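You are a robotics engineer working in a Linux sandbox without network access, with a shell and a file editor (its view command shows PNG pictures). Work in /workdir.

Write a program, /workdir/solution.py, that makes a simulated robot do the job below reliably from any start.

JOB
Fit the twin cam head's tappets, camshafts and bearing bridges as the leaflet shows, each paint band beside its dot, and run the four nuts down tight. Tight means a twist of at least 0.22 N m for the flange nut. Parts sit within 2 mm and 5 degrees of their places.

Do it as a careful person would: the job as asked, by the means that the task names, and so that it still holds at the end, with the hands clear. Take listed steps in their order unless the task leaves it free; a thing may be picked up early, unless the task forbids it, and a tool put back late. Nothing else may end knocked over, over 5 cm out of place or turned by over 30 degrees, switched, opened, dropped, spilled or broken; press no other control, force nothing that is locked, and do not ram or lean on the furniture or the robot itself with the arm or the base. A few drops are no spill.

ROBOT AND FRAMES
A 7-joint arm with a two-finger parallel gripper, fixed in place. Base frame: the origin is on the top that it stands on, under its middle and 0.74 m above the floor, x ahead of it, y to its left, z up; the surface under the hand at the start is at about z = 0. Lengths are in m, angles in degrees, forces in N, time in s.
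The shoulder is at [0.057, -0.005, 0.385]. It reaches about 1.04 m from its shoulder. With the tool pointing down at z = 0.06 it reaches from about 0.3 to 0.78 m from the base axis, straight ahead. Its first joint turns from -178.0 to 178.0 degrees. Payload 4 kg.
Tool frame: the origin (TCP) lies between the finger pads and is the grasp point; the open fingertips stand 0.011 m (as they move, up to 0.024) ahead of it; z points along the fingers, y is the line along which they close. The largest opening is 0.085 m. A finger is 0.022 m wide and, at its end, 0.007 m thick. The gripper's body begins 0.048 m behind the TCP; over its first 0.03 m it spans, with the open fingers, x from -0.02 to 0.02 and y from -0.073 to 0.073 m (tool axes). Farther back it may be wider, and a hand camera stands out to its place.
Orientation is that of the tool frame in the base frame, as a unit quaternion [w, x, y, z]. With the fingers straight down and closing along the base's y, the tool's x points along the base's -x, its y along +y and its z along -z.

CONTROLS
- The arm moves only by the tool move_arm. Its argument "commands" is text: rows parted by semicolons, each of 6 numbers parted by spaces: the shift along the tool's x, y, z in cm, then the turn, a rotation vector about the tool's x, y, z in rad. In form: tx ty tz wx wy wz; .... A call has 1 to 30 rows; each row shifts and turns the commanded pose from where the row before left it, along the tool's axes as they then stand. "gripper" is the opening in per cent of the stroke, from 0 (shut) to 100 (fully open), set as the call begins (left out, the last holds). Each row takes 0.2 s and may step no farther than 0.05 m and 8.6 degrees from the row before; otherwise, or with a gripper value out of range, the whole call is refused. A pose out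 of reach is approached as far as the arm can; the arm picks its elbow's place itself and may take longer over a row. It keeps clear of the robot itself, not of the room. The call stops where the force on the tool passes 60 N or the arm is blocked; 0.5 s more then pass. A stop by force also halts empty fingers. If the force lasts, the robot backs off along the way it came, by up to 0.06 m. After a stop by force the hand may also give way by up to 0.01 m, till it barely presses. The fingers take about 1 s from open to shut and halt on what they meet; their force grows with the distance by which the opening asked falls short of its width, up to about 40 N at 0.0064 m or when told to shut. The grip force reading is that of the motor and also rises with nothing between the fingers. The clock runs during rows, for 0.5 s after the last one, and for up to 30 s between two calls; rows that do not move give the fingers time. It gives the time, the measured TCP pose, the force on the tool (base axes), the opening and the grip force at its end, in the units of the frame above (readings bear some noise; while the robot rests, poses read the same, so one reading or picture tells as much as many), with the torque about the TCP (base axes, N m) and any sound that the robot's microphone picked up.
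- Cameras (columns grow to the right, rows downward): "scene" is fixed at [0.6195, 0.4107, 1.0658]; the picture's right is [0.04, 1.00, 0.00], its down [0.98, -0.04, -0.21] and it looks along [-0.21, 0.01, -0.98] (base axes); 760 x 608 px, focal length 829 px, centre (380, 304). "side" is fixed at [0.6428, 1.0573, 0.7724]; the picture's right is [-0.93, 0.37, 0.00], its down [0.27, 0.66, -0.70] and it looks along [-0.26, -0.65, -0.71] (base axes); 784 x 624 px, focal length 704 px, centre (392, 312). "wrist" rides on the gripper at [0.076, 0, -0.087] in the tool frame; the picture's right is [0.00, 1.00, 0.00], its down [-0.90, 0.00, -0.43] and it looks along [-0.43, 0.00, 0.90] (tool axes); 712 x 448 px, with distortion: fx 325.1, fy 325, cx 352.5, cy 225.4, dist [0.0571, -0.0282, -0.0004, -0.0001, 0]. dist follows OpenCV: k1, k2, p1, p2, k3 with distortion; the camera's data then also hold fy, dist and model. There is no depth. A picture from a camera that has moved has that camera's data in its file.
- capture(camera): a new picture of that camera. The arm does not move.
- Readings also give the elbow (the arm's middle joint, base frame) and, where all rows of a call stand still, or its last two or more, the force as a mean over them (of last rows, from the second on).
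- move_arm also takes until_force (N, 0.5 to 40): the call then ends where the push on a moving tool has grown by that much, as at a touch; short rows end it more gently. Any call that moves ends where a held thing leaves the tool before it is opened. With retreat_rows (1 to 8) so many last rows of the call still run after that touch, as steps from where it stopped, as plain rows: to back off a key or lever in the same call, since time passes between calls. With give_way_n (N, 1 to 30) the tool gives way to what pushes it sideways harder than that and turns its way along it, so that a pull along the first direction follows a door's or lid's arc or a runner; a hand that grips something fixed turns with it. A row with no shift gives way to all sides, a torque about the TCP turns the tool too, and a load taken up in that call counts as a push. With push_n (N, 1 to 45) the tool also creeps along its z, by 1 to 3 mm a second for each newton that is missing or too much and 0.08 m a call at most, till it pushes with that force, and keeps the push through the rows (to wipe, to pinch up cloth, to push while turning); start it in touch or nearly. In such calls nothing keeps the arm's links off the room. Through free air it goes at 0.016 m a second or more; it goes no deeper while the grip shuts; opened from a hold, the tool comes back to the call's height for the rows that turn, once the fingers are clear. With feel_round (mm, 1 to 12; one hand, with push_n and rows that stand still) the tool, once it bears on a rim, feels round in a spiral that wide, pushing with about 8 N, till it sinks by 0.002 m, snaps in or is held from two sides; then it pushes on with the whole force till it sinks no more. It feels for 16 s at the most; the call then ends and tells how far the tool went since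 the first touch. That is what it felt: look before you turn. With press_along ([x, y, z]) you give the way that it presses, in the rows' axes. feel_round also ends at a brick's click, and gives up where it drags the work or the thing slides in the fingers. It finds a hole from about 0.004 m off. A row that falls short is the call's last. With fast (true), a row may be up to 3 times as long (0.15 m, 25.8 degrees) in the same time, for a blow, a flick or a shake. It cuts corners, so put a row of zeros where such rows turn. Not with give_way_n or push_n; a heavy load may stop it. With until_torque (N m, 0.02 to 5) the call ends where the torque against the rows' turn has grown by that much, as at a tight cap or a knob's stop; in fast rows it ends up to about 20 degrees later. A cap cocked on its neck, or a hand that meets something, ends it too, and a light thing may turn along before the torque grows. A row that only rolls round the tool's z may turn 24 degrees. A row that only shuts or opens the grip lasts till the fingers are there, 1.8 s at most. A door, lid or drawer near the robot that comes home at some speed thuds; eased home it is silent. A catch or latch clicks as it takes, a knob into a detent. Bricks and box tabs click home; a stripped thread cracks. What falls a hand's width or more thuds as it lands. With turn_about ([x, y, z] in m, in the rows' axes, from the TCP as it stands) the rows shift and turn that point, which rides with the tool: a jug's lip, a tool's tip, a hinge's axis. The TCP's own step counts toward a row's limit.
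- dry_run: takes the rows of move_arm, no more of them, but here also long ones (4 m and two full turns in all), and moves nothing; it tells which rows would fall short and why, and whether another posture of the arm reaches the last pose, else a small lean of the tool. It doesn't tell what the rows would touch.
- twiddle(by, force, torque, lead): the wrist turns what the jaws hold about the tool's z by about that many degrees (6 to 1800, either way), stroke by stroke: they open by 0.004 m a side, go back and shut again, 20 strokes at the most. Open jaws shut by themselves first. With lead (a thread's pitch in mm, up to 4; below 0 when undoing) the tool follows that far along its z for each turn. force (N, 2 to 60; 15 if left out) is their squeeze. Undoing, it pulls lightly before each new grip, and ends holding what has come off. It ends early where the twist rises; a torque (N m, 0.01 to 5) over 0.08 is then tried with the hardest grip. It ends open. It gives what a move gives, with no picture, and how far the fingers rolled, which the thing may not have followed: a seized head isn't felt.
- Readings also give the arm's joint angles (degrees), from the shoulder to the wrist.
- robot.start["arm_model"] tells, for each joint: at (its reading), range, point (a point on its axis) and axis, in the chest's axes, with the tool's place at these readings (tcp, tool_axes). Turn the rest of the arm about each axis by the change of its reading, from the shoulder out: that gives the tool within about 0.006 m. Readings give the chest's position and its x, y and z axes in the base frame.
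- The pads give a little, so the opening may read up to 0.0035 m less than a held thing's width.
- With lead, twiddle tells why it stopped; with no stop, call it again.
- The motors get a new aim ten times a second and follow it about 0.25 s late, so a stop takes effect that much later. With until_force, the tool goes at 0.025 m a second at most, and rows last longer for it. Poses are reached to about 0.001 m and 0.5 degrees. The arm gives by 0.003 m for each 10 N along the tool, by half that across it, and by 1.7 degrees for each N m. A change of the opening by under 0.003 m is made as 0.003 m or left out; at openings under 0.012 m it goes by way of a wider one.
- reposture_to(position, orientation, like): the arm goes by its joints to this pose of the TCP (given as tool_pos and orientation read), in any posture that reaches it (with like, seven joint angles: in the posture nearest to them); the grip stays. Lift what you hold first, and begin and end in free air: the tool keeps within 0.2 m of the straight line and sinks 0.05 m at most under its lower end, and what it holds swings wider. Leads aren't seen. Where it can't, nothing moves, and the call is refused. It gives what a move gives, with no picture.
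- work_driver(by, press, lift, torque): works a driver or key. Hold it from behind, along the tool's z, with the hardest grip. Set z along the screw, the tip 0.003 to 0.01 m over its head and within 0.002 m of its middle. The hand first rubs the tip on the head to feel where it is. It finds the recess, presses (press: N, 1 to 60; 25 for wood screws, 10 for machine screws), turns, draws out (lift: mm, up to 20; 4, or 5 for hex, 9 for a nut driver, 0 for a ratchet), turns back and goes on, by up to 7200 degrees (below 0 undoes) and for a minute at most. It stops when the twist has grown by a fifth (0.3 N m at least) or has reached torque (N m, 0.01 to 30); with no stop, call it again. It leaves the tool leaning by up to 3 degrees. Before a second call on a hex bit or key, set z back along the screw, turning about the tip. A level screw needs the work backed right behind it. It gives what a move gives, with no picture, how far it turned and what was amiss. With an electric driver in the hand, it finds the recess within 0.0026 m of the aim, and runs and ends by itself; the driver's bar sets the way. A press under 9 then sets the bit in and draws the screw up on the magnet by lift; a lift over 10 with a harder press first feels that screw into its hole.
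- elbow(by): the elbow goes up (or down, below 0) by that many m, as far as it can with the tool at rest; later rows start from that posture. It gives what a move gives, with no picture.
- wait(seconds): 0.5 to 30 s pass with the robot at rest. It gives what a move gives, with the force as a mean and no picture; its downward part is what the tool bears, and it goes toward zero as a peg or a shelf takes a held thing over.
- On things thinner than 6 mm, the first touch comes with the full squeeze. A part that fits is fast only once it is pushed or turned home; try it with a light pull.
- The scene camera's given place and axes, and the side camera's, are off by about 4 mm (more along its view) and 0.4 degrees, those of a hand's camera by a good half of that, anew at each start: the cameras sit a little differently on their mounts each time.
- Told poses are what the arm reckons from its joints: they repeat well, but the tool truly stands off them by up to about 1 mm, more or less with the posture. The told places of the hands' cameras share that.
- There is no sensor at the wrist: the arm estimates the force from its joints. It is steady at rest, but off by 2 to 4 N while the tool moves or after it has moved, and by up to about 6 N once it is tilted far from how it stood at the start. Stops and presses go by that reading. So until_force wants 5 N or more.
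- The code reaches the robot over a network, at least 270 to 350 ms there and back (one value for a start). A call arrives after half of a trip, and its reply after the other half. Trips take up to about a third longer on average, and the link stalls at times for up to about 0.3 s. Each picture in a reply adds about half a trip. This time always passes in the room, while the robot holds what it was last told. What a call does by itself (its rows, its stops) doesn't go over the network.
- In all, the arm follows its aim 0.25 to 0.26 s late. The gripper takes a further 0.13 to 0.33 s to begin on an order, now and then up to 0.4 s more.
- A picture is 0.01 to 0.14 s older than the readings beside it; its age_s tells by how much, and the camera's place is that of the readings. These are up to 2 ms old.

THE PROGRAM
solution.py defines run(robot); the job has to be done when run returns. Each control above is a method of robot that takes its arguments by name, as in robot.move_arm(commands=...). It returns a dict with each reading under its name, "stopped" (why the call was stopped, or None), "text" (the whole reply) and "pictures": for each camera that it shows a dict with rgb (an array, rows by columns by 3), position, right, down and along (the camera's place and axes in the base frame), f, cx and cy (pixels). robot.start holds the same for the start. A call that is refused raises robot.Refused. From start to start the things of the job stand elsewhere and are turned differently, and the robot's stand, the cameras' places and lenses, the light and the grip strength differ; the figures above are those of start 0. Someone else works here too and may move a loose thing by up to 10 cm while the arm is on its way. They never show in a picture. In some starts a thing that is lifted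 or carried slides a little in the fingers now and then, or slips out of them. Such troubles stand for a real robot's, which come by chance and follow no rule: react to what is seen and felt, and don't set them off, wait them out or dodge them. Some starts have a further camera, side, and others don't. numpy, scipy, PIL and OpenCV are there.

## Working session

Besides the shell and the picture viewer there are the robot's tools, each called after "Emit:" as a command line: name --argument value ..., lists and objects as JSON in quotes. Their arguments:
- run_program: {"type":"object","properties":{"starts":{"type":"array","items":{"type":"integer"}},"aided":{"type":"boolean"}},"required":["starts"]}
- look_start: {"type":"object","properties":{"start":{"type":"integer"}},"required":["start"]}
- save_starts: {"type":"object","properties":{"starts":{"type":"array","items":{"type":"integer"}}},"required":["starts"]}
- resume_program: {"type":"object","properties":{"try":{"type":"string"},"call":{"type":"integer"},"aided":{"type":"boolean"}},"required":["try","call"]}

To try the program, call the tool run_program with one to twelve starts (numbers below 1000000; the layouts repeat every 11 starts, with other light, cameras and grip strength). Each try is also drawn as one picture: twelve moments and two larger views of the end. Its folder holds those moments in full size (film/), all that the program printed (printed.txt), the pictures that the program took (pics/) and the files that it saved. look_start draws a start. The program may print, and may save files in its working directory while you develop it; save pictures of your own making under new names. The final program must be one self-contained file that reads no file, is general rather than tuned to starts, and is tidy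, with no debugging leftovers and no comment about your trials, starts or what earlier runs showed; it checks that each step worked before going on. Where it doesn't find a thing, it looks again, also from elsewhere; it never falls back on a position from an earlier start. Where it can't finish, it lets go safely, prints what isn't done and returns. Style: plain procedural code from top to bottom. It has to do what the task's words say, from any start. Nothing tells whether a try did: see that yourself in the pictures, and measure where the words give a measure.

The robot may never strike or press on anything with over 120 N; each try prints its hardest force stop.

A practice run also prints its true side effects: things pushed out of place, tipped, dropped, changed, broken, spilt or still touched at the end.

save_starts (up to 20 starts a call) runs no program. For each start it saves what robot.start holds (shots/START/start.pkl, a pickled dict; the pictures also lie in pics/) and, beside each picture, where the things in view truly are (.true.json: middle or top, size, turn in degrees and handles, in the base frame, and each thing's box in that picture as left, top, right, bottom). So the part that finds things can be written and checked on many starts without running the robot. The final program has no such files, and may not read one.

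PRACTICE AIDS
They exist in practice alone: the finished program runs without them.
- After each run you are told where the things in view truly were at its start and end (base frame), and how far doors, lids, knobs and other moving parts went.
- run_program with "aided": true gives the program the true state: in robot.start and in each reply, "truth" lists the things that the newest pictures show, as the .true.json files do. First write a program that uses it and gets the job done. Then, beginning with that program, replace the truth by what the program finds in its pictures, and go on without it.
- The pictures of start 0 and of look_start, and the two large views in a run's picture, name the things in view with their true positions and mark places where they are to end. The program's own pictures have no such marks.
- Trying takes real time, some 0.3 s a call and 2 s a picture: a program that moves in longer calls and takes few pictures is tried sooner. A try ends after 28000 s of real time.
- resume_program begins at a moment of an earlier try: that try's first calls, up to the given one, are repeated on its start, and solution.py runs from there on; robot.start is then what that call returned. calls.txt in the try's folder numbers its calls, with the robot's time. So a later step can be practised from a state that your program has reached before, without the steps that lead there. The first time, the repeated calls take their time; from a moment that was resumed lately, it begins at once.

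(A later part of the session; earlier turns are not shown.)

```bash
cd /workdir && sed -n 360,690p src/p2.py
```

```text
            misses.append(miss)
        step, _ = robust_solve(np.vstack(rows), np.concatenate(misses), max(900 * span, 1.2), prior, total)
        head = head[0] + vec(*step[:2], 0), head[1] @ spin(step[2])
        world.mount = compose(world.mount, (step[3:6], turned(step[6:])))
        total += step
    return head


def plan_view(cam, centre, half, cell):
    """The picture as it would look from straight above the level of centre, and each cell's place."""
    steps = np.arange(-half, half, cell)
    places = centre + np.stack(np.meshgrid(steps, steps, [0.0]), -1)[:, :, 0]
    return colours(cam, places), places


def peaks(score, least, apart, most):
    """Indices of the highest local maxima of a score map."""
    score = np.nan_to_num(score).astype(np.float32)
    size = 2 * int(apart) + 1
    rows, columns = np.nonzero((score >= cv2.dilate(score, np.ones((size, size), np.uint8))) & (score > least))
    order = np.argsort(-score[rows, columns])[:most]
    return list(zip(rows[order], columns[order]))


def paint_spots(flat, places, colour, radius, least, most=10):
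    """The middles of patches of this colour and size that stand out from what is around them."""
    cell = places[0, 1, 0] - places[0, 0, 0]
    amount = np.nan_to_num(tinge(flat, colour)).astype(np.float32)
    score = cv2.GaussianBlur(amount, None, 0.55 * radius / cell) - cv2.GaussianBlur(amount, None, 1.6 * radius / cell)
    return [places[index] for index in peaks(score, least, radius / cell, most)]


def edge_field(image):
    """Each pixel's direction of change as a complex number of twice its angle, of size 1 at a clear edge."""
    smooth = cv2.GaussianBlur(image, None, 0.8)
    slope = (cv2.Sobel(smooth, -1, 1, 0) + 1j * cv2.Sobel(smooth, -1, 0, 1)) / 8
    return ((slope ** 2).sum(2) / ((np.abs(slope) ** 2).sum(2) + 3.0 ** 2)).astype(np.complex64)


def round_spots(flat, places, radius, least, most):
    """The middles of circles of this radius, from the directions of the edges around them."""
    cell = places[0, 1, 0] - places[0, 0, 0]
    field = np.nan_to_num(edge_field(flat))
    steps = np.arange(-int(radius / cell) - 3, int(radius / cell) + 4)
    grid = steps + 1j * steps[:, None]
    ring = np.exp(-0.5 * ((np.abs(grid) - radius / cell) / 0.7) ** 2)
    kernel = ring * np.exp(2j * np.angle(grid)) / ring.sum()
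    score = sum(cv2.filter2D(side(field).astype(np.float32), -1, side(kernel)) for side in (np.real, np.imag))
    return [places[index] for index in peaks(score, least, radius / cell / 2, most)]


def edge_match(kind, pose, cam, width=0.0009):
    """How well the picture's colour steps line up with the outline at this pose, from 0 to 1."""
    points, normals, tangents, _ = np.moveaxis(outline_of(kind, pose, cam), 1, 0)
    a, b, c, d = colours(cam, points + width * np.stack([normals, -normals, tangents, -tangents]))
    across, along = norm(a - b), norm(c - d)
    scores = np.maximum(across - along, 0) / (across + 15)
    return np.nansum(scores) / max(np.isfinite(scores).sum(), 24)


def head_in(cam, centre, half):
    """The head's pose from its two dots and its holes, or None."""
    flat, places = plan_view(cam, vec(*centre[:2], FACE), half, 0.001 if half < 0.35 else 0.002)
    best = None
    reds = paint_spots(flat, places, 'red', 0.0055, 0.03, 30)
    for blue in paint_spots(flat, places, 'blue', 0.0055, 0.03, 40):
        for red in reds:
            if abs(norm(blue - red) - 0.104) < 0.008:
                axes = spin(heading(blue - red) - np.pi / 2)
                pose = (blue + red) / 2 - axes @ vec(-0.012, 0, FACE), axes
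                found = fit('head', pose, [cam], freedom(x=0.01, y=0.01, z=0.008, yaw=0.1), (0.005, 0.004, 0.003, 0.002))
                if found.count > 50 and found.match > 0.4 and (best is None or found.count > best.count):
                    best = found
    return best and at_height(best.pose, 0)


def tray_in(flats, places, colour):
    """The floor of the tray of this colour as a box, from plan views of the table, or None."""
    cell = places[0, 1, 0] - places[0, 0, 0]
    mask = np.any([tinge(flat, colour) > (0.14 if colour == 'blue' else 0.07) for flat in flats], 0)
    mask &= norm(places - SHOULDER * [1, 1, 0]) < 0.98
    mask = cv2.morphologyEx(mask.astype(np.uint8), cv2.MORPH_CLOSE, np.ones((9, 9), np.uint8))
    best, floor = 0.012, None
    for patch in cv2.findContours(mask, cv2.RETR_EXTERNAL, cv2.CHAIN_APPROX_SIMPLE)[0]:
        middle, sides, angle = cv2.minAreaRect(patch)
        area, (x, y) = cv2.contourArea(patch) * cell ** 2, vec(*sides) * cell / 2
        if area > best and max(x, y) < 0.165 and min(x, y) > 0.045:
            pose = vec(*places[0, 0, :2] + cell * vec(*middle), 0), spin(angle * DEG)
            best, floor = area, box(pose, (-x, x), (-y, y), (0, TRAY_FLOOR))
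    return floor


def opened(mask, cells):
    """The mask without what is narrower than so many cells."""
    return cv2.morphologyEx(mask.astype(np.uint8), cv2.MORPH_OPEN, np.ones((cells, cells), np.uint8)) > 0


def bare_in(flats, places):
    """Where plan views show the table's top, whose colour is the commonest round the head."""
    hues = np.array([flat / (flat.sum(2, keepdims=True) + 1) for flat in flats])
    samples = hues[:, norm(places - world.head[0]) < 0.2][:, ::5].reshape(-1, 3)
    samples = samples[np.isfinite(samples[:, 0])]
    table = max(samples[::10], key=lambda hue: np.sum(norm(samples - hue) < 0.03))
    bare = [cv2.medianBlur((norm(hue - table) < 0.055).astype(np.uint8), 3) for hue in hues]
    return np.any([opened(mask, 5) for mask in bare], 0)


def depth_in(mask, cell):
    """How far each cell lies from the edge of the mask."""
    return cell * cv2.distanceTransform(np.pad(mask, 1).astype(np.uint8), cv2.DIST_L2, 5)[1:-1, 1:-1]


def guesses_in(cam, kind, centre, half):
    """Rough poses at which the picture may show a part of this kind."""
    part = PARTS[kind]
    cell = np.clip(0.8 * norm(eye_of(cam)[0] - centre) / cam.focus[0], 0.0005, 0.001)
    proud = 0.008 * UP * (part.shape == 'camshaft')
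    flat, places = plan_view(cam, centre + proud, half, cell)
    if part.shape == 'tappet':
        return [(p, EYE) for p in round_spots(flat, places, part.width / 2, 0.35, 14)]
    if part.shape == 'bridge':
        holes = round_spots(flat, places, 0.0043, 0.35, 24)
        return [((a + b) / 2, spin(heading(a - b))) for k, a in enumerate(holes) for b in holes[:k]
                if abs(norm(a - b) - 2 * STUD_LINE) < 0.005]
    if part.shape == 'nut':
        spots = [p for p in round_spots(flat, places, 0.0043, 0.25, 24)
                 if tinge(mean_colour(cam, around(p, 0.0055)), 'yellow') > 0.03]
        yaws = np.arange(0, 60, 6) * DEG
    else:
        spots = [p - proud for p in paint_spots(flat, places, band_colour(kind), 0.012, 0.08, 4)]
        yaws = np.arange(0, 180, 2) * DEG
    return [max(((p, spin(yaw)) for yaw in yaws), key=lambda pose: edge_match(kind, pose, cam)) for p in spots]


def looks_like(kind, pose, cam):
    """Whether the colours at this pose are those of the part."""
    shape = PARTS[kind].shape
    if shape == 'nut':
        return tinge(mean_colour(cam, around(pose[0], 0.0056)), 'yellow') > 0.02
    if shape == 'camshaft':
        band, bare = (mean_colour(cam, pose[0] + 0.009 * UP + np.outer(xs, pose[1][:, 0]))
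                      for xs in (np.linspace(-0.01, 0.01, 9), vec(-24, -21, -18, 18, 21, 24) / 1000))
        return tinge(band, band_colour(kind)) > 0.12 > tinge(bare, band_colour(kind))
    top = mean_colour(cam, around(pose[0], 0.005 if shape == 'bridge' else 0.008))
    grey = tinge(top, 'blue') < (0.17 if kind == 'exhaust tappet' else 0.08) and tinge(top, 'green') < 0.08 and tinge(top, 'yellow') < 0.1
    return grey and (kind == 'exhaust tappet' or top.mean() > 70)


def convincing(thing, cam):
    least = 0.33 if PARTS[thing.kind].shape == 'camshaft' else 0.52
    return thing.count > 24 and thing.share > 0.65 and thing.match > least and looks_like(thing.kind, thing.pose, cam)


def sprocket_first(pose, cam):
    """The camshaft's pose with x towards its black sprocket, or None if its ends do not tell."""
    disc = vec(0.124, 0, 0) + around(0 * UP, 0.018, 24)[:, [2, 0, 1]]
    poses = [spun(pose, yaw) for yaw in (0, np.pi)]
    paint = mean_colour(cam, around(pose[0] + 0.009 * UP, 0.004)).max()
    shades = [mean_colour(cam, p + disc[disc[:, 2] > 0] @ axes.T).max() / paint for p, axes in poses]
    one, other = np.nan_to_num(shades, nan=0.27)
    return poses[int(other < one)] if min(one, other) < min(0.75 * max(one, other), 0.271) else None


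def parts_in(cam, kind, centre, half):
    """The parts of this kind that lie within half of centre, at its height."""
    found = [fit(kind, pose, [cam], spans=(0.005, 0.003, 0.002, 0.0015))
             for pose in guesses_in(cam, kind, centre, half)]
    kept = []
    for thing in sorted(found, key=lambda thing: -thing.match):
        if convincing(thing, cam) and all(norm(thing.pose[0] - other.pose[0]) > 0.014 for other in kept):
            if PARTS[kind].shape == 'camshaft':
                thing.pose = sprocket_first(thing.pose, cam)
            if thing.pose:
                kept.append(thing)
    return kept


def driver_in(cam, centre, half):
    """Boxes around the red handle of the nut driver, which stands tall among the parts."""
    flat, places = plan_view(cam, vec(*centre[:2], 0.1), half, 0.002)
    mask = (tinge(flat, 'red') > 0.2).astype(np.uint8)
    boxes = []
    for patch in cv2.findContours(mask, cv2.RETR_EXTERNAL, cv2.CHAIN_APPROX_SIMPLE)[0]:
        (column, row), sides, angle = cv2.minAreaRect(patch)
        if 0.045 < max(sides) * 0.002 < 0.12 and min(sides) * 0.002 > 0.008:
            pose = places[0, 0] + 0.002 * vec(column, row, 0), spin((angle + 90 * (sides[1] > sides[0])) * DEG)
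            boxes += [box(pose, (-0.05, 0.05), (-0.011, 0.011), (-0.015, 0.01)),
                      box(pose, (-0.013, 0.013), (-0.013, 0.013), (-0.1, -0.065))]
    return boxes


HUES = {'inlet tappet': ('grey', -0.11), 'exhaust tappet': ('black', 0.36), 'inlet camshaft': ('blue', 0.14),
        'exhaust camshaft': ('red', 0.14), 'bridge': ('grey', -0.11), 'nut': ('brass', 0.06)}


def likeness(kind, rgb):
    """From -1 to 1, how much the colours are those of the part."""
    name, least = HUES[kind]
    return np.tanh((tinge(rgb, name) - least) / 0.04)


def core_of(kind):
    """Points inside a part, which have its colour from wherever they are seen."""
    shape = PARTS[kind].shape
    if shape == 'tappet':
        return np.vstack([around(z * UP, 0.007, 6) for z in (-0.002, -0.012, -0.022)])
    if shape == 'nut':
        return np.vstack([around(-0.001 * UP, 0.0058, 12), around(-0.007 * UP, 0.007, 12)])
    if shape == 'bridge':
        return np.linspace(-0.052, 0.052, 19)[:, None] * EYE[0] - 0.005 * UP
    return grid_of((0.01, 0.006, 0.006), (0.01, 0.006, 0.006))


def ranked(kind, poses, cams, shifts, whole=False):
    """Each pose moved by that of the shifts at which it suits the pictures' edges and colours best, best first."""
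    maps = [(edge_field(cam.image)[..., None].view(np.float32), likeness(kind, cam.image)) for cam in cams]
    small, level = PARTS[kind].shape in ('tappet', 'nut'), level_at(middle_of(kind, poses[0]))
    dip, results = 0.014 if level > TRAY_RIM else 0.002, []
    for pose in poses:
        moves = shifts(pose) if callable(shifts) else shifts
        total, count = np.zeros((2, 2, len(moves)))
        for cam, (field, like) in zip(cams, maps):
            rows = outline_of(kind, pose, cam, whole)
            if not len(rows):
                continue
            offsets = (project(cam, pose[0] + moves) - project(cam, pose[0]))[:, None].astype(np.float32)
            pixels = project(cam, rows[:, 0])
            way = (project(cam, rows[:, 0] + 0.0005 * rows[:, 2]) - pixels) @ [1, 1j]
            edges = sampled(field, pixels.astype(np.float32) + offsets).view(np.complex64)[..., 0]
            edges = -(edges * (way.conj() / way).astype(np.complex64)).real
            hues = sampled(like, project(cam, pose[0] + core_of(kind) @ pose[1].T) + offsets)[..., 0]
            for k, values in enumerate((edges, hues)):
                total[k] += np.nan_to_num(values).mean(1)
                count[k] += np.isfinite(values).mean(1)
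        edges, hues = total / (count + 0.1 * len(cams))
        score = edges + 0.4 * hues
        if whole:
            over = lowest_of(kind, pose) + moves[:, 2] - small * level
            score = score + 40 * np.minimum(over + dip, 0) - small * np.clip(12 * (over - 0.002), 0, 0.08)
        best = np.argmax(score)
        results.append(SimpleNamespace(score=score[best], edges=edges[best], hue=hues[best],
                                       pose=(pose[0] + moves[best], pose[1])))
    return sorted(results, key=lambda result: -result.score)


def attitudes(kind):
    """The ways in which a part of this kind may come to lie, as far as its outline tells them apart."""
    shape = PARTS[kind].shape
    if shape in ('tappet', 'nut'):
        tilts, turns = ((0, 25, 50, 75, 100, 125, 150, 180), (0, 20, 40)) if shape == 'nut' else ((0, 25, 45, 65, 90), (0,))
        return [spin(yaw) @ turned([0, tilt, 0]) @ spin(turn * DEG) for tilt in vec(*tilts) * DEG for turn in turns
                for yaw in np.linspace(0, 2 * np.pi, 1 + int(23 * np.sin(tilt)), endpoint=False)]
    return [spin(yaw) @ turned([0, pitch, 0]) @ turned([roll, 0, 0]) for yaw in np.arange(0, 180, 4) * DEG
            for pitch in vec(-28, -14, 0, 14, 28) * DEG for roll in np.arange(0, 360, 90 if shape == 'bridge' else 360) * DEG]


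def pulled_in(kind, pose, cams):
    """The pose at which the part's outline lies on the edges near it."""
    shape = PARTS[kind].shape
    tips = 0.2 * (shape != 'bridge' or abs(pose[1][2, 0]) < 0.99)
    free = freedom(0.005, 0.005, 0.005, 0.2 * (shape != 'camshaft'), tips, tips * (shape != 'tappet'))
    spans = (0.002, 0.0015, 0.0012) if shape == 'nut' else (0.004, 0.003, 0.002, 0.002, 0.0015, 0.0012)
    return fit(kind, pose, cams, free, spans, whole=shape != 'camshaft').pose


def lying_at(kind, spot, cams, turns, reach=0.012):
    """The likeliest pose of a part whose middle is near the spot, with one of these turns or nearly."""
    whole = PARTS[kind].shape != 'camshaft'
    poses = [(spot - middle_of(kind, (0 * UP, axes)), axes) for axes in turns]
    shifts = grid_of((max(reach, 0.03 * (kind == 'bridge' and len(turns) > 1)), reach, 0.009), (0.002, 0.002, 0.003))
    rough = ranked(kind, poses, cams, lambda pose: shifts @ spin(heading(pose[1][:, 0])).T, whole)
    shifts = grid_of((0.0015, 0.0015, 0.002), (0.0005, 0.0005, 0.001))
    poses = [guess.pose for guess in ranked(kind, [guess.pose for guess in rough[:30]], cams, shifts, whole)[:8]]
    return ranked(kind, poses + [pulled_in(kind, pose, cams) for pose in poses], cams, np.zeros((1, 3)), whole)[0]


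def novelty(cam, flat, places):
    """From 0.2 to 1, how much a plan view differs from the one taken from the same pose before."""
    if cam.before is None:
        return 1.0
    old = colours(cam.before, places)
    change = norm(cv2.GaussianBlur(flat - old, None, 1.0)) / (norm(flat) + norm(old) + 60)
    return np.clip(minimum_filter(np.nan_to_num(change, nan=0.06), 3) / 0.09 - 0.2, 0.2, 1)


def patches_of(kind, cams, centre, half):
    """Places round centre, at its height, at which the pictures show a new patch of the part's colour, with their scores."""
    size = 2.0 if kind == 'nut' else 3.0
    views = [(cam, *plan_view(cam, centre, half, 0.002)) for cam in cams]
    likes = np.array([(likeness(kind, flat) + 1) / 2 * novelty(cam, flat, places) for cam, flat, places in views])
    like = np.nansum(likes, 0) / (np.isfinite(likes).sum(0) + 0.3)
    score = cv2.GaussianBlur(like, None, size) - 0.7 * cv2.GaussianBlur(like, None, 4 * size)
    return [(score[index], views[0][2][index]) for index in peaks(score, 0.05, 6, 60)]


def hollowness(kind, pose, cams):
    """How much the tappet's lower end, rather than its top, looks like the mouth of a cup: dark within a lighter rim."""
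    total, radius = 0.0, PARTS[kind].width / 2
    radii = np.r_[np.linspace(0.003, radius - 0.0035, 5), radius - 0.0015]
    for cam in cams:
        eye = compose(inverse(pose), eye_of(cam))[0]
        for z, sign in ((0.0, -1), (-PARTS[kind].height, 1)):
            facing = -sign * unit(eye - z * UP)[2]
            shades = colours(cam, pose[0] + np.array([around(z * UP, r, 24) for r in radii]) @ pose[1].T).mean(2) + 5
            if facing > 0.25 and np.isfinite(shades).mean(1).min() > 0.6:
                darkness = 0.64 - np.nanpercentile(shades[:-1], 10) / np.nanmedian(shades[-1])
                total += sign * facing * np.clip(darkness, -0.3, 0.3)
    return total


def right_way_round(kind, pose, cams):
    """Settle what an outline leaves open: which end of a tappet is its top, and how a camshaft is turned."""
    shape = PARTS[kind].shape
    if shape == 'tappet' and hollowness(kind, pose, cams) < 0:
        return compose(pose, (-PARTS[kind].height * UP, turned([np.pi, 0, 0])))
    if shape == 'camshaft':
        pose = pulled_in(kind, pose, cams)
        ends = [end for end in (sprocket_first(pose, cam) for cam in cams) if end]
        way = sum(end[1][:, 0] for end in ends) if ends else 0 * UP
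        if norm(way) < 0.5:
            return None
        level = spin(heading(way)) @ turned([0, -np.arcsin(unit(way)[2]), 0])
        rolls = [(pose[0], level @ turned([roll, 0, 0])) for roll in np.arange(0, 360, 4) * DEG]
        return ranked(kind, rolls, cams, np.zeros((1, 3)), True)[0].pose
    return pose
```

```bash
cd /workdir && ls runs | tail -15 && cat w/t70.py && cat dev/tail.py && cat dev/lib.py && cat dev/build.py
```

```text
020_start9
021_start0
021_start2
021_start4
021_start9
022_start10
022_start13
022_start27
022_start28
022_start30
022_start31
022_start37
022_start39
022_start40
022_start41
exec(open('/workdir/dev/lib.py').read())
import sys
for run in sys.argv[1:]:
    R,S=run_data(run); last=None; out=[]; tilts={}
    for n,(name,kw,r) in enumerate(R):
        if name=='capture':
            T=truth_at(run,n)
            for t in T:
                if 'camshaft' in t['name']: tilts[t['name'][:2]]=t.get('tilt')
                if t['name']=='twin cam head':
                    c=vec(*t['centre'][:2],t['yaw'])
                    if last is not None and (norm(c[:2]-last[:2])>0.0025 or abs(c[2]-last[2])>1.5): out.append('#%d(%d left) %s'%(n,len(S[n][1]['todo']),((c-last)*[1000,1000,1]).round())); last=c
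                    if last is None: last=c
    print(run,tilts,' '.join(out))


# ================================================================ development only
import pickle, time, traceback, warnings, sys
warnings.simplefilter('ignore')
np.set_printoptions(precision=1, suppress=True, linewidth=220)
DEV = SimpleNamespace(t0=time.time(), limit=4500, log=None, n=0, pic=0, clock=0, depth=0, replay=False)
def log(*a):
    print('  ' * DEV.depth + ' '.join(str(x) for x in a), file=DEV.log, flush=True)
def show(v):
    if isinstance(v, tuple) and len(v) == 2 and isinstance(v[1], np.ndarray) and v[1].shape == (3, 3):
        if -0.999999 < v[1][2, 2] < -0.55:
            y, l = yaw_and_lean(v[1]); return '<%s y%.1f l%s>' % (v[0] * 1000, y / DEG, l / DEG)
        if v[1][2, 2] < 0.9999: return '<%s y%.1f tilt%.0f to%.0f>' % (v[0] * 1000, heading(v[1][:, 0]) / DEG, tilt_of(v[1]) / DEG, heading(v[1][:, 2]) / DEG)
        return '<%s y%.1f>' % (v[0] * 1000, heading(v[1][:, 0]) / DEG)
    if isinstance(v, SimpleNamespace):
        if hasattr(v, 'share'):
            return '{%s %s n%d s%.2f m%.2f d%s %s}' % (v.kind, show(v.pose), v.count, v.share, v.match, v.shift[:3] * 1000, v.shift[3:] / DEG)
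        if hasattr(v, 'image'): return 'pic%s' % getattr(v, 'n', '?')
        return '{' + ' '.join('%s=%s' % (k, show(x)) for k, x in vars(v).items()) + '}'
    if isinstance(v, np.ndarray): return str(v * 1000)
    if isinstance(v, (float, np.floating)): return '%.4g' % v
    if isinstance(v, dict): return '..'
    if isinstance(v, list): return '[' + ' '.join(show(x) for x in v[:4]) + ']'
    return str(v)
class Spy:
    def __init__(self, robot):
        self.robot = robot; self.start = robot.start; self.Refused = robot.Refused
        self.f = open('replies.pkl', 'wb') if not DEV.replay else None
        self.keep('start', {}, robot.start)
    def keep(self, name, kw, r):
        if self.f:
            q = dict(r); q['pictures'] = {k: dict(p, rgb=cv2.imencode('.png', p['rgb'], [cv2.IMWRITE_PNG_COMPRESSION, 1])[1]) for k, p in (r.get('pictures') or {}).items()}
            pickle.dump((name, kw, q), self.f); self.f.flush()
    def __getattr__(self, name):
        def call(**kw):
            if time.time() - DEV.t0 > DEV.limit: raise TimeoutError('development time limit')
            r = getattr(self.robot, name)(**kw); DEV.n += 1
            self.keep(name, kw, r)
            if name == 'dry_run':
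                if 'every row is in reach' not in r['text']: log('#%d dry' % DEV.n, r['text'][:90].replace('\n', ' '))
                return r
            if name == 'capture': DEV.pic += 1
            else: DEV.clock = r['clock']; DEV.last = r
            return r
        return call
_follow = follow
def follow(poses, **kw):
    out = _follow(poses, **kw); r = DEV.last
    skip = ('chest', 'elbow', 'orientation', 'joint', 'clock', 'tool_pos', 'wrist_force', 'torque', 'finger_gap', 'gripper_force', 'mean force')
    log('#%d t%.1f %dr %s e%s F%s T%.2f g%.1f/%.0f j7 %.0f' % (DEV.n, r['clock'], len(poses), show(arm.pose), (arm.pose[0] - poses[-1][0]) * 1000, arm.force, arm.twist, arm.gap * 1000, r['gripper_force'], arm.last_joint / DEG),
        ' '.join('%s=%s' % (k, show(v)) for k, v in kw.items() if k != 'touching'), ' ; '.join(l[:110] for l in r['text'].split('\n') if not l.startswith(skip)))
    return out
_snapshot = snapshot
def snapshot(name='wrist'):
    before = arm.pose
    cam = _snapshot(name); cam.n = DEV.n
    log('#%d pic %s settle%s e%s' % (DEV.n, name, (arm.pose[0] - before[0]) * 1000, (arm.pose[0] - arm.aim[0]) * 1000))
    if not DEV.replay:
        pickle.dump((DEV.n, {k: ([c.n for c in v] if k == 'before' else v) for k, v in vars(world).items()}, {k: v for k, v in vars(arm).items() if k != 'robot'}), DEV.states); DEV.states.flush()
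    return cam
_lift = lift_elbow
def lift_elbow():
    n, p, e = DEV.n, arm.pose, arm.elbow; _lift()
    if DEV.n > n: log('#%d elbow' % DEV.n, e * 1000, '->', arm.elbow * 1000, 'tool moved', (arm.pose[0] - p[0]) * 1000, 'j7 %.0f' % (arm.last_joint / DEG), DEV.last['text'][-100:].replace('\n', ' '))
def traced(name, enter=True):
    f = globals()[name]
    def g(*a, **kw):
        caller = sys._getframe(1).f_code.co_name
        if name == 'fit' and caller in ('<listcomp>', 'parts_in', 'head_in', 'pulled_in'): return f(*a, **kw)
        if enter: log('>', name, *[show(x) for x in a]); DEV.depth += 1
        try: out = f(*a, **kw)
        finally: DEV.depth -= enter
        if name in ('parts_in', 'driver_in') and not out: return out
        log('<', name, caller if name == 'fit' else '', show(out))
        return out
    globals()[name] = g
for _n in TRACE_ENTER: traced(_n)
for _n in TRACE_EXIT: traced(_n, False)
_run = run
def run(robot):
    DEV.log = DEV.log or open('log.txt', 'w'); t0 = time.time()
    if not DEV.replay: DEV.states = open('states.pkl', 'wb')
    try:
        _run(Spy(robot))
    except Exception:
        log(traceback.format_exc()); print(traceback.format_exc()[-600:])
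    log('END mount', world.mount[0] * 1000, turn_of(world.mount[1]) / DEG * 10, 'balance', world.balance * 100)
    print('robot time %.0f, calls %d, pics %d, real %.0f' % (DEV.clock, DEV.n, DEV.pic, time.time() - t0))
import pickle, glob, json, time
for f in ('p1','p2','p3'): exec(compile(open('/workdir/src/%s.py'%f).read(),f,'exec'))
np.set_printoptions(precision=4, suppress=True, linewidth=200)
def load(f): return pickle.load(open(f,'rb'))
arm.bias=np.zeros(3); world.mount=(np.zeros(3),np.eye(3)); world.balance=np.ones(3,np.float32); world.fitted=[]; world.held=None; world.pans=[]; world.balked=[]; world.homes={}; world.easel=np.zeros((0,3))
def truth_of(s):
    T={}
    for f in glob.glob(f'/workdir/shots/{s}/pics/*.true.json'):
        for t in json.load(open(f))['things']: T[(t['name'],tuple(t['centre']))]=t
    return list(T.values())
def draw(cam,things,name=None,sc=2):
    im=np.nan_to_num(cam.image,nan=128).clip(0,255).astype(np.uint8)[:,:,::-1]; im=cv2.resize(im,None,fx=sc,fy=sc,interpolation=cv2.INTER_CUBIC)
    for k,pose in things:
        for u,v in project(cam,outline_of(k,pose,cam)[:,0]): cv2.circle(im,(int(round((u+.5)*sc-.5)),int(round((v+.5)*sc-.5))),1,(0,255,255),-1)
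    if name: cv2.imwrite(name,im)
    return im
def cam_from(f,gap=None):
    p=load(f); arm.pose=(p['p'],p['R']); arm.gap=p.get('gap',0.0852) if gap is None else gap
    return camera_of(p,True)
def stream(f):
    out=[]
    with open(f,'rb') as h:
        while True:
            try: out.append(pickle.load(h))
            except EOFError: return out
import warnings; warnings.simplefilter('ignore')
_cache={}
def run_data(run):
    if run not in _cache: _cache[run]=(stream('/workdir/runs/%s/replies.pkl'%run),{s[0]:s for s in stream('/workdir/runs/%s/states.pkl'%run)})
    return _cache[run]
def decoded(p): return dict(p,rgb=cv2.imdecode(p['rgb'],cv2.IMREAD_COLOR))
def at(run,n):
    """restore world/arm as at picture n and return its cam"""
    R,S=run_data(run); vars(world).update(S[n][1]); vars(arm).update(S[n][2])
    name,p=list(R[n][2]['pictures'].items())[0]
    return camera_of(decoded(p),name=='wrist')
def raw(run,n): return list(map(decoded,run_data(run)[0][n][2]['pictures'].values()))[0]['rgb']
def sheet(ims,cols,name='/workdir/w/a.png'):
    H=max(i.shape[0] for i in ims);W=max(i.shape[1] for i in ims)
    ims=[cv2.copyMakeBorder(i,0,H-i.shape[0],0,W-i.shape[1],0) for i in ims]
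    while len(ims)%cols: ims.append(np.zeros_like(ims[0]))
    cv2.imwrite(name,np.vstack([np.hstack(ims[k:k+cols]) for k in range(0,len(ims),cols)]))
def sh(t): return '{%s %s y%.1f n%d s%.2f m%.2f d%s %s}'%(t.kind,(t.pose[0]*1000).round(1),heading(t.pose[1][:,0])/DEG,t.count,t.share,t.match,(t.shift[:3]*1000).round(1),(t.shift[3:]/DEG).round(1))
def stream(f):
    out=[]
    with open(f,'rb') as h:
        while True:
            try: out.append(pickle.load(h))
            except EOFError: return out
def run_data(run):
    if run not in _cache:
        _cache.clear(); _cache[run]=(stream('/workdir/runs/%s/replies.pkl'%run),{s[0]:s for s in stream('/workdir/runs/%s/states.pkl'%run)})
    return _cache[run]
def truth_at(run,n):
    t=run_data(run)[0][n][2].get('truth',[]); return t['things'] if isinstance(t,dict) else t
import sys,re
src=''.join(open('/workdir/src/%s.py'%f).read() for f in ('p1','p2','p3'))
def dev_source(extra=''):
    names=set(re.findall(r'^def (\w+)',src,re.M))
    enter=[n for n in 'learn_camera find_head survey find_part fit_part pick insert run_down suspects inspect set_aside set_down seated press find_nut_again'.split() if n in names]
    exit_=[n for n in 'fit parts_in plan_for head_in calibrate height_over find_nut lower_to feel_in lying_at right_way_round at_rest plan_aside hollowness'.split() if n in names]
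    return src+'\nTRACE_ENTER=%r\nTRACE_EXIT=%r\n'%(enter,exit_)+open('/workdir/dev/tail.py').read()+extra
if __name__=='__main__':
    if sys.argv[1:]==['final']: out=src
    else: out=dev_source(''.join('\n'+open(f).read() for f in sys.argv[1:]))
    compile(out,'solution','exec'); open('/workdir/solution.py','w').write(out); print(len(out.split('\n')),'lines')
```

```bash
cd /workdir && python3 w/t70.py 022_start28 022_start10 2>&1 | cut -c1-220 | head -80; sed -n 589,680p runs/022_start28/log.txt | cut -c1-220
```

```text
022_start28 {'in': 1, 'ex': 1} #360(4 left) [2. 2. 0.] #424(3 left) [3. 1. 0.] #436(3 left) [3. 2. 1.] #474(3 left) [2. 2. 1.] #486(3 left) [3. 2. 1.] #536(2 left) [ 2.  2. -1.] #548(2 left) [ 3.  3. -1.] #570(2 left) [ 
022_start10 {'in': 1, 'ex': 1} #399(3 left) [2. 2. 1.] #482(2 left) [ 1.  3. -1.] #588(1 left) [ 2.  3. -1.]
  > run_down <[-102.5  -47.3  120. ] y90.0>
    #308 t520.8 1r <[466.2 422.4 178.8] y-110.8 l[0.1 0.2]> e[-0.4  0.7  0.1] F[-0.6 -1.5 -0.3] T0.08 g21.2/0 j7 -139 gap=0.021 
    #309 t526.5 21r <[466.5 422.8 183.7] y-171.1 l[-0.2  0. ]> e[-0.1  1.1 -0. ] F[-0.3  0.   0.8] T0.00 g21.2/0 j7 110  
    #310 pic wrist settle[-1.7  0.6 -0.3] e[-1.   1.  -0.2]
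    < fit find_nut {nut <[467.7 420.8 120. ] y-110.6> n59 s0.98 m0.67 d[ 0.   0.1 -0. ] [0.  0.  0.7]}
    < find_nut  <[467.7 420.8 120. ] y-110.6>
    #311 t528.6 3r <[468.  420.2 138.2] y-170.7 l[0.1 0.3]> e[ 0.2 -0.5 -0.6] F[-1.9 -0.4  0.8] T-0.02 g21.2/0 j7 110  
    #312 t530.2 1r <[468.  419.9 138.3] y-170.7 l[0.  0.5]> e[ 0.2 -0.8 -0.5] F[-0.9 -1.5  1. ] T-0.09 g12.9/28 j7 110 gap=0 
    #313 t538.1 22r <[466.7 420.7 136.4] y-123.9 l[ 0.1 -0.1]> e[-1.1 -0.  -1.4] F[-4.2 -3.   1. ] T0.03 g12.9/28 j7 -136 until_torque=0.22 
    #314 t539.6 1r <[468.2 421.2 138.4] y-124.2 l[-0.3 -0.1]> e[0.4 0.5 0.6] F[-0.1 -0.7 -0.7] T-0.07 g21.2/0 j7 -136 gap=0.021 
    #315 t545.1 21r <[468.7 421.4 142.6] y176.3 l[ 0.1 -0.1]> e[ 0.9  0.7 -0.2] F[ 0.5 -1.6  0.5] T-0.05 g21.2/0 j7 103  
    #316 pic wrist settle[-2.   0.5 -0.2] e[-0.6  0.6 -0.2]
    < fit find_nut {nut <[468.  421.2 118.9] y-5.2> n56 s0.93 m0.66 d[-0.2 -0.1 -0. ] [-0.  -0.   4.9]}
    < find_nut  <[468.  421.2 118.9] y-5.2>
    #317 t546.8 1r <[469.  420.8 137.3] y174.8 tilt180 to0> e[ 1.  -0.4 -0.4] F[ 0.7 -0.6  1.8] T-0.09 g21.2/0 j7 101  
    #318 t548.3 1r <[468.7 420.4 137.7] y174.8 l[0.1 0.1]> e[ 0.7 -0.8 -0. ] F[-0.1 -2.8  2.6] T-0.09 g12.9/29 j7 101 gap=0 
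    #319 t551.7 21r <[466.9 420.  136. ] y69.7 l[-0.3  0. ]> e[-1.1 -1.2 -0.7] F[-0.3 -1.9  0.6] T0.02 g12.9/28 j7 19 until_torque=0.22 stopped in row 9: the torque grew by the amount asked; the commanded pose is now the
    #320 t552.9 2r <[466.7 419.9 136. ] y65.8 l[-0.3  0. ]> e[-0.2 -0.1  0. ] F[-0.6 -0.6  0. ] T0.10 g12.9/28 j7 16  
    #321 t554.2 2r <[466.7 419.9 136. ] y61.8 l[-0.3  0. ]> e[-0.2 -0.1  0. ] F[-1.3  0.3  0.1] T0.04 g12.9/28 j7 12  
    #322 t555.4 2r <[466.6 420.  136. ] y57.7 l[-0.2 -0. ]> e[-0.3  0.   0. ] F[0.1 0.5 0.4] T0.10 g12.9/28 j7 9  
    #323 t556.7 2r <[466.6 420.  136. ] y53.6 l[-0.3  0. ]> e[-0.3  0.   0. ] F[0.4 0.6 1.4] T0.02 g12.9/27 j7 6  
    #324 t557.9 2r <[466.5 420.  136. ] y49.8 l[-0.2 -0.1]> e[-0.4  0.   0. ] F[-0.4 -0.2  0.2] T-0.01 g12.9/28 j7 3  
    #325 t559.1 2r <[466.4 420.1 136. ] y45.5 l[-0.2 -0.1]> e[-0.5  0.1  0. ] F[ 0.1 -0.8  0.3] T-0.03 g12.9/28 j7 -1  
    #326 t560.3 2r <[466.4 420.1 136. ] y41.7 l[-0.3 -0. ]> e[-0.5  0.1  0. ] F[-1.7  0.2  0.4] T0.12 g12.9/28 j7 -4  
    #327 t561.6 2r <[466.4 420.1 136. ] y37.8 l[-0.3 -0. ]> e[-0.5  0.1  0. ] F[-2.1  1.8  0.5] T-0.01 g12.9/28 j7 -7  
    #328 t562.9 2r <[466.5 420.4 135.9] y34.0 l[-0.2  0.1]> e[-0.4  0.4 -0.1] F[-0.7  1.2  1.1] T-0.11 g12.9/28 j7 -10  
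    #329 t564.0 2r <[466.5 420.5 135.8] y29.8 l[-0.2  0.2]> e[-0.4  0.5 -0.2] F[-2.8  1.1  0.8] T-0.03 g12.9/28 j7 -14  
    #330 t565.5 1r <[467.3 419.5 136. ] y29.8 l[-0.1 -0.3]> e[ 0.4 -0.5  0. ] F[-1.4  0.6  0.2] T-0.03 g21.2/0 j7 -14 gap=0.021 
    #331 t569.2 14r <[467.4 419.7 141.4] y-150.5 l[0.3 0.1]> e[ 0.5 -0.3  0.4] F[ 0.5 -0.5  0.7] T0.00 g21.2/0 j7 138  
    #332 pic wrist settle[-1.3  0.5 -0.2] e[-0.  0.  0.]
    < fit find_nut {nut <[468.3 421.7 118.4] y-150.4> n57 s0.95 m0.60 d[ 0.1 -0.1  0. ] [ 0.   0.  -0.1]}
    < find_nut  <[468.3 421.7 118.4] y-150.4>
    #333 t570.9 1r <[468.7 421.7 137.5] y-150.5 l[0.1 0.1]> e[ 0.3 -0.1  0.3] F[-0.6 -0.8  1.1] T0.01 g21.2/0 j7 138  
    #334 t572.3 1r <[468.7 421.3 137.4] y-150.5 l[0.3 0.2]> e[ 0.3 -0.5  0.2] F[-0.2 -1.1  1.5] T0.01 g12.9/28 j7 138 gap=0 
    #335 t579.0 24r <[467.1 422.1 134.1] y-124.5 l[ 0.1 -0.2]> e[-1.3  0.3 -2.1] F[-5.9 -0.4  1.1] T-0.01 g12.9/28 j7 -135 until_torque=0.22 
    #336 t580.5 1r <[469.2 421.6 135.9] y-124.3 l[ 0.1 -0.1]> e[ 0.8 -0.2 -0.3] F[-0.6  0.2  0.6] T0.09 g21.2/0 j7 -135 gap=0.021 
    #337 t586.0 22r <[469.4 422.1 141.2] y176.1 l[0.1 0.2]> e[1.  0.3 0. ] F[0.3 0.4 0.1] T-0.10 g21.2/0 j7 109  
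    #338 pic wrist settle[-0.8  0.5  0. ] e[0.1 0.4 0. ]
    < fit find_nut {nut <[468.8 421.8 117.2] y-124.9> n58 s0.97 m0.67 d[-0.  -0.1 -0. ] [ 0.  -0.  -0.8]}
    < find_nut  <[468.8 421.8 117.2] y-124.9>
    #339 t587.6 1r <[468.9 421.  135.3] y175.0 l[0.1 0.2]> e[ 0.2 -0.9 -0.7] F[0.8 0.1 0.3] T0.08 g21.2/0 j7 108  
    #340 t589.2 1r <[469.4 421.1 135.7] y175.0 l[0.1 0.2]> e[ 0.7 -0.8 -0.3] F[0.9 0.  0.4] T0.05 g12.9/28 j7 108 gap=0 
    #341 t595.1 21r <[467.3 422.6 133.2] y-124.1 l[-0.  -0.3]> e[-1.4  0.7 -1.8] F[-3.4 -0.9  1.3] T-0.06 g12.9/27 j7 -136 until_torque=0.22 
    #342 t596.6 1r <[469.9 421.  134.8] y-124.1 l[-0.  -0.3]> e[ 1.2 -0.9 -0.2] F[-1.  -0.3 -0.1] T0.03 g21.2/0 j7 -136 gap=0.021 
    #343 t602.1 22r <[469.  421.2 140. ] y176.3 l[-0.1 -0.1]> e[ 0.3 -0.7  0. ] F[-0.4 -1.6 -0.3] T0.01 g21.2/0 j7 109  
    #344 pic wrist settle[-1.4  0.9 -0. ] e[-0.6  0.1 -0. ]
    < fit find_nut {nut <[469.2 422.2 116.2] y-64.3> n55 s0.92 m0.66 d[ 0.1 -0.1  0. ] [ 0.  -0.  -0.2]}
    < find_nut  <[469.2 422.2 116.2] y-64.3>
    #345 t603.8 1r <[470.4 421.7 135. ] y176.0 l[-0.1 -0.1]> e[ 1.2 -0.5  0. ] F[-0.3 -0.5  0.5] T0.08 g21.2/0 j7 109  
    #346 t605.2 1r <[470.4 421.5 134.8] y175.8 l[0.1 0.1]> e[ 1.2 -0.7 -0.2] F[-0.7 -2.5  1. ] T-0.05 g12.9/28 j7 109 gap=0 
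    #347 t609.3 21r <[467.8 420.2 132.9] y79.9 l[-0.5  0.4]> e[-1.4 -2.  -1.1] F[ 0.6 -0.8 -0.1] T0.08 g12.9/28 j7 28 until_torque=0.22 stopped in row 9: the torque grew by the amount asked; the commanded pose is now the
    #348 t610.5 2r <[467.6 420.3 132.9] y76.4 l[-0.5  0.4]> e[-0.2  0.1  0. ] F[ 0.  -1.6 -0.5] T-0.04 g12.9/28 j7 25  
    #349 t611.8 2r <[467.5 420.3 132.8] y72.3 l[-0.5  0.3]> e[-0.3  0.1 -0.1] F[-0.5 -0.4  1.1] T-0.11 g12.9/28 j7 22  
    #350 t613.1 2r <[467.3 420.3 132.8] y68.2 l[-0.4  0.4]> e[-0.5  0.1 -0.1] F[-0.6  0.   0.7] T-0.05 g12.9/28 j7 18  
    #351 t614.3 2r <[467.3 420.3 132.8] y64.3 l[-0.4  0.4]> e[-0.5  0.1 -0.1] F[-2.2  1.5  0.6] T-0.16 g12.9/27 j7 15  
    #352 t615.7 2r <[467.1 420.4 132.8] y60.1 l[-0.6  0.2]> e[-0.7  0.2 -0.1] F[-1.   2.7 -0.2] T0.02 g12.9/28 j7 12  
    #353 t616.9 2r <[467.2 420.5 132.7] y56.3 l[-0.5  0.5]> e[-0.6  0.3 -0.2] F[-2.6  0.2  0.6] T0.18 g12.9/28 j7 9  
    #354 t618.1 2r <[466.9 420.6 132.7] y52.1 l[-0.5  0.4]> e[-0.9  0.4 -0.2] F[-2.5  2.1  0.8] T-0.06 g12.9/28 j7 5  
    #355 t619.4 2r <[466.9 420.8 132.7] y48.3 l[-0.8  0.4]> e[-0.9  0.6 -0.2] F[-3.2  1.1 -0.6] T-0.07 g12.9/28 j7 2  
    #356 t620.6 2r <[466.9 421.1 132.4] y44.2 l[-0.7  0.3]> e[-0.9  0.9 -0.5] F[-3.7  2.9  0.7] T-0.05 g12.9/28 j7 -2  
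    #357 t621.8 2r <[466.9 421.3 132.3] y40.4 l[-0.8  0.2]> e[-0.9  1.1 -0.6] F[-3.2  0.1  8.3] T-0.22 g12.9/28 j7 -5  
    #358 t623.3 1r <[467.9 420.1 132.4] y40.2 l[-0.8  0.2]> e[ 0.1 -0.1 -0.5] F[-0.8 -1.3  0.6] T0.07 g21.2/0 j7 -5 gap=0.021 
    #359 t626.1 10r <[468.3 419.8 137.8] y160.2 l[0.1 0.4]> e[ 0.5 -0.4 -0.1] F[ 0.5 -0.1  0.9] T-0.06 g21.2/0 j7 95  
    #360 pic wrist settle[-1.1  1.2 -0.4] e[-0.  0. -0.]
    < fit find_nut {nut <[469.6 422.4 115.7] y159.9> n54 s1.00 m0.80 d[0.6 0.1 0. ] [ 0.  0. -0.]}
    < find_nut  <[469.6 422.4 115.7] y159.9>
    #361 t628.0 1r <[469.9 421.5 135.3] y160.0 l[ 0.4 -0.1]> e[ 0.3 -0.9  0.8] F[-1.3 -1.7  1.1] T0.07 g21.2/0 j7 95  
    #362 t629.6 1r <[470.2 421.6 135.3] y160.0 l[0.3 0.1]> e[ 0.6 -0.8  0.8] F[-0.4 -1.1  0.7] T0.04 g12.9/28 j7 95 gap=0 
    #363 t635.3 20r <[468.  423.4 132.6] y-124.1 l[-0.1 -0.7]> e[-1.6  1.  -0.9] F[-3.3  0.7  0.2] T-0.07 g12.9/28 j7 -134 until_torque=0.22 
    #364 t636.7 1r <[470.4 421.6 134.4] y-124.2 l[-0.1 -0.1]> e[ 0.8 -0.8  0.9] F[-0.9 -0.9 -0.9] T0.04 g21.2/0 j7 -134 gap=0.021 
    #365 t642.2 22r <[469.6 422.1 138.8] y176.4 l[ 0.1 -0.1]> e[-0.  -0.3  0.3] F[-1.9  0.3  0.6] T0.02 g21.2/0 j7 107  
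    #366 pic wrist settle[-0.6  0.2 -0.2] e[-0.3 -0.   0. ]
    < fit find_nut {nut <[470.  423.1 114.8] y-124.0> n57 s0.98 m0.66 d[ 0.3  0.1 -0. ] [-0.  -0.   0.2]}
    < find_nut  <[470.  423.1 114.8] y-124.0>
    #367 t643.9 1r <[471.  423.  134.1] y176.2 l[ 0.1 -0.1]> e[ 0.9 -0.1  0.6] F[-1.4 -0.5  0.8] T-0.01 g21.2/0 j7 107  
    #368 t645.5 1r <[471.  422.2 134.1] y176.1 l[ 0.2 -0.1]> e[ 0.9 -0.9  0.6] F[-1.8 -0.8  1. ] T0.02 g13.1/28 j7 107 gap=0 
    #369 t652.8 22r <[468.5 424.2 130.3] y-124.1 l[ 0.1 -0.3]> e[-1.6  1.1 -2.2] F[-4.1  1.1  0.6] T-0.09 g12.9/27 j7 -138 until_torque=0.22 
    #370 t654.2 1r <[470.9 422.1 132.6] y-124.1 l[ 0.1 -0.2]> e[ 0.8 -1.   0.1] F[0.8 0.4 1.3] T-0.17 g21.2/0 j7 -139 gap=0.021 
    #371 t659.8 22r <[471.4 422.2 137.8] y176.1 l[-0.1 -0. ]> e[ 1.3 -0.9  0.3] F[-2.   1.5  0.6] T0.01 g21.2/0 j7 108  
    #372 pic wrist settle[-0.9  0.4 -0.1] e[ 0.2 -0.2  0.1]
    < fit find_nut {nut <[470.7 423.2 113.7] y-64.2> n58 s0.97 m0.64 d[-0.2 -0.3  0. ] [ 0.  -0.  -0.1]}
    < find_nut  <[470.7 423.2 113.7] y-64.2>
    #373 t661.4 1r <[471.1 422.7 132.9] y175.8 l[-0.   0.1]> e[ 0.4 -0.5  0.4] F[-1.   1.2  0.6] T0.10 g21.2/0 j7 108  
    #374 t663.1 1r <[471.  422.9 132.8] y175.8 l[-0.1 -0. ]> e[ 0.3 -0.3  0.3] F[-0.6  0.8  0.5] T0.06 g12.9/28 j7 108 gap=0 
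    #375 t668.6 21r <[468.8 424.4 129.6] y-124.1 l[-0.  -0.5]> e[-1.9  1.2 -1.9] F[-3.3  0.7  0.3] T-0.02 g12.9/28 j7 -136 until_torque=0.22 
    #376 t670.1 1r <[471.9 423.1 131.4] y-124.1 l[ 0.1 -0.3]> e[ 1.2 -0.1 -0.1] F[-0.1 -0.7  0.2] T-0.03 g21.2/0 j7 -136 gap=0.021 
    #377 t675.6 22r <[471.2 423.2 136.8] y176.4 l[ 0.  -0.1]> e[ 0.5 -0.   0.3] F[-1.2 -0.5 -0.6] T0.01 g21.2/0 j7 108  
    #378 pic wrist settle[-1.   0.3 -0.4] e[-0.3  0.1 -0.1]
    < fit find_nut {nut <[470.8 423.5 112.7] y-4.1> n56 s0.93 m0.60 d[ 0.1 -0.2  0. ] [-0.  -0.   0.1]}
    < find_nut  <[470.8 423.5 112.7] y-4.1>
    #379 t677.4 1r <[471.4 422.9 131.5] y176.2 tilt180 to0> e[ 0.6 -0.5  0. ] F[-0.6  0.4  0.1] T0.21 g21.2/0 j7 108  
    #380 t679.0 1r <[471.2 423.1 131.4] y176.2 tilt180 to0> e[ 0.4 -0.3 -0.1] F[-1.  -0.3  0.4] T0.15 g12.9/28 j7 108 gap=0 
```

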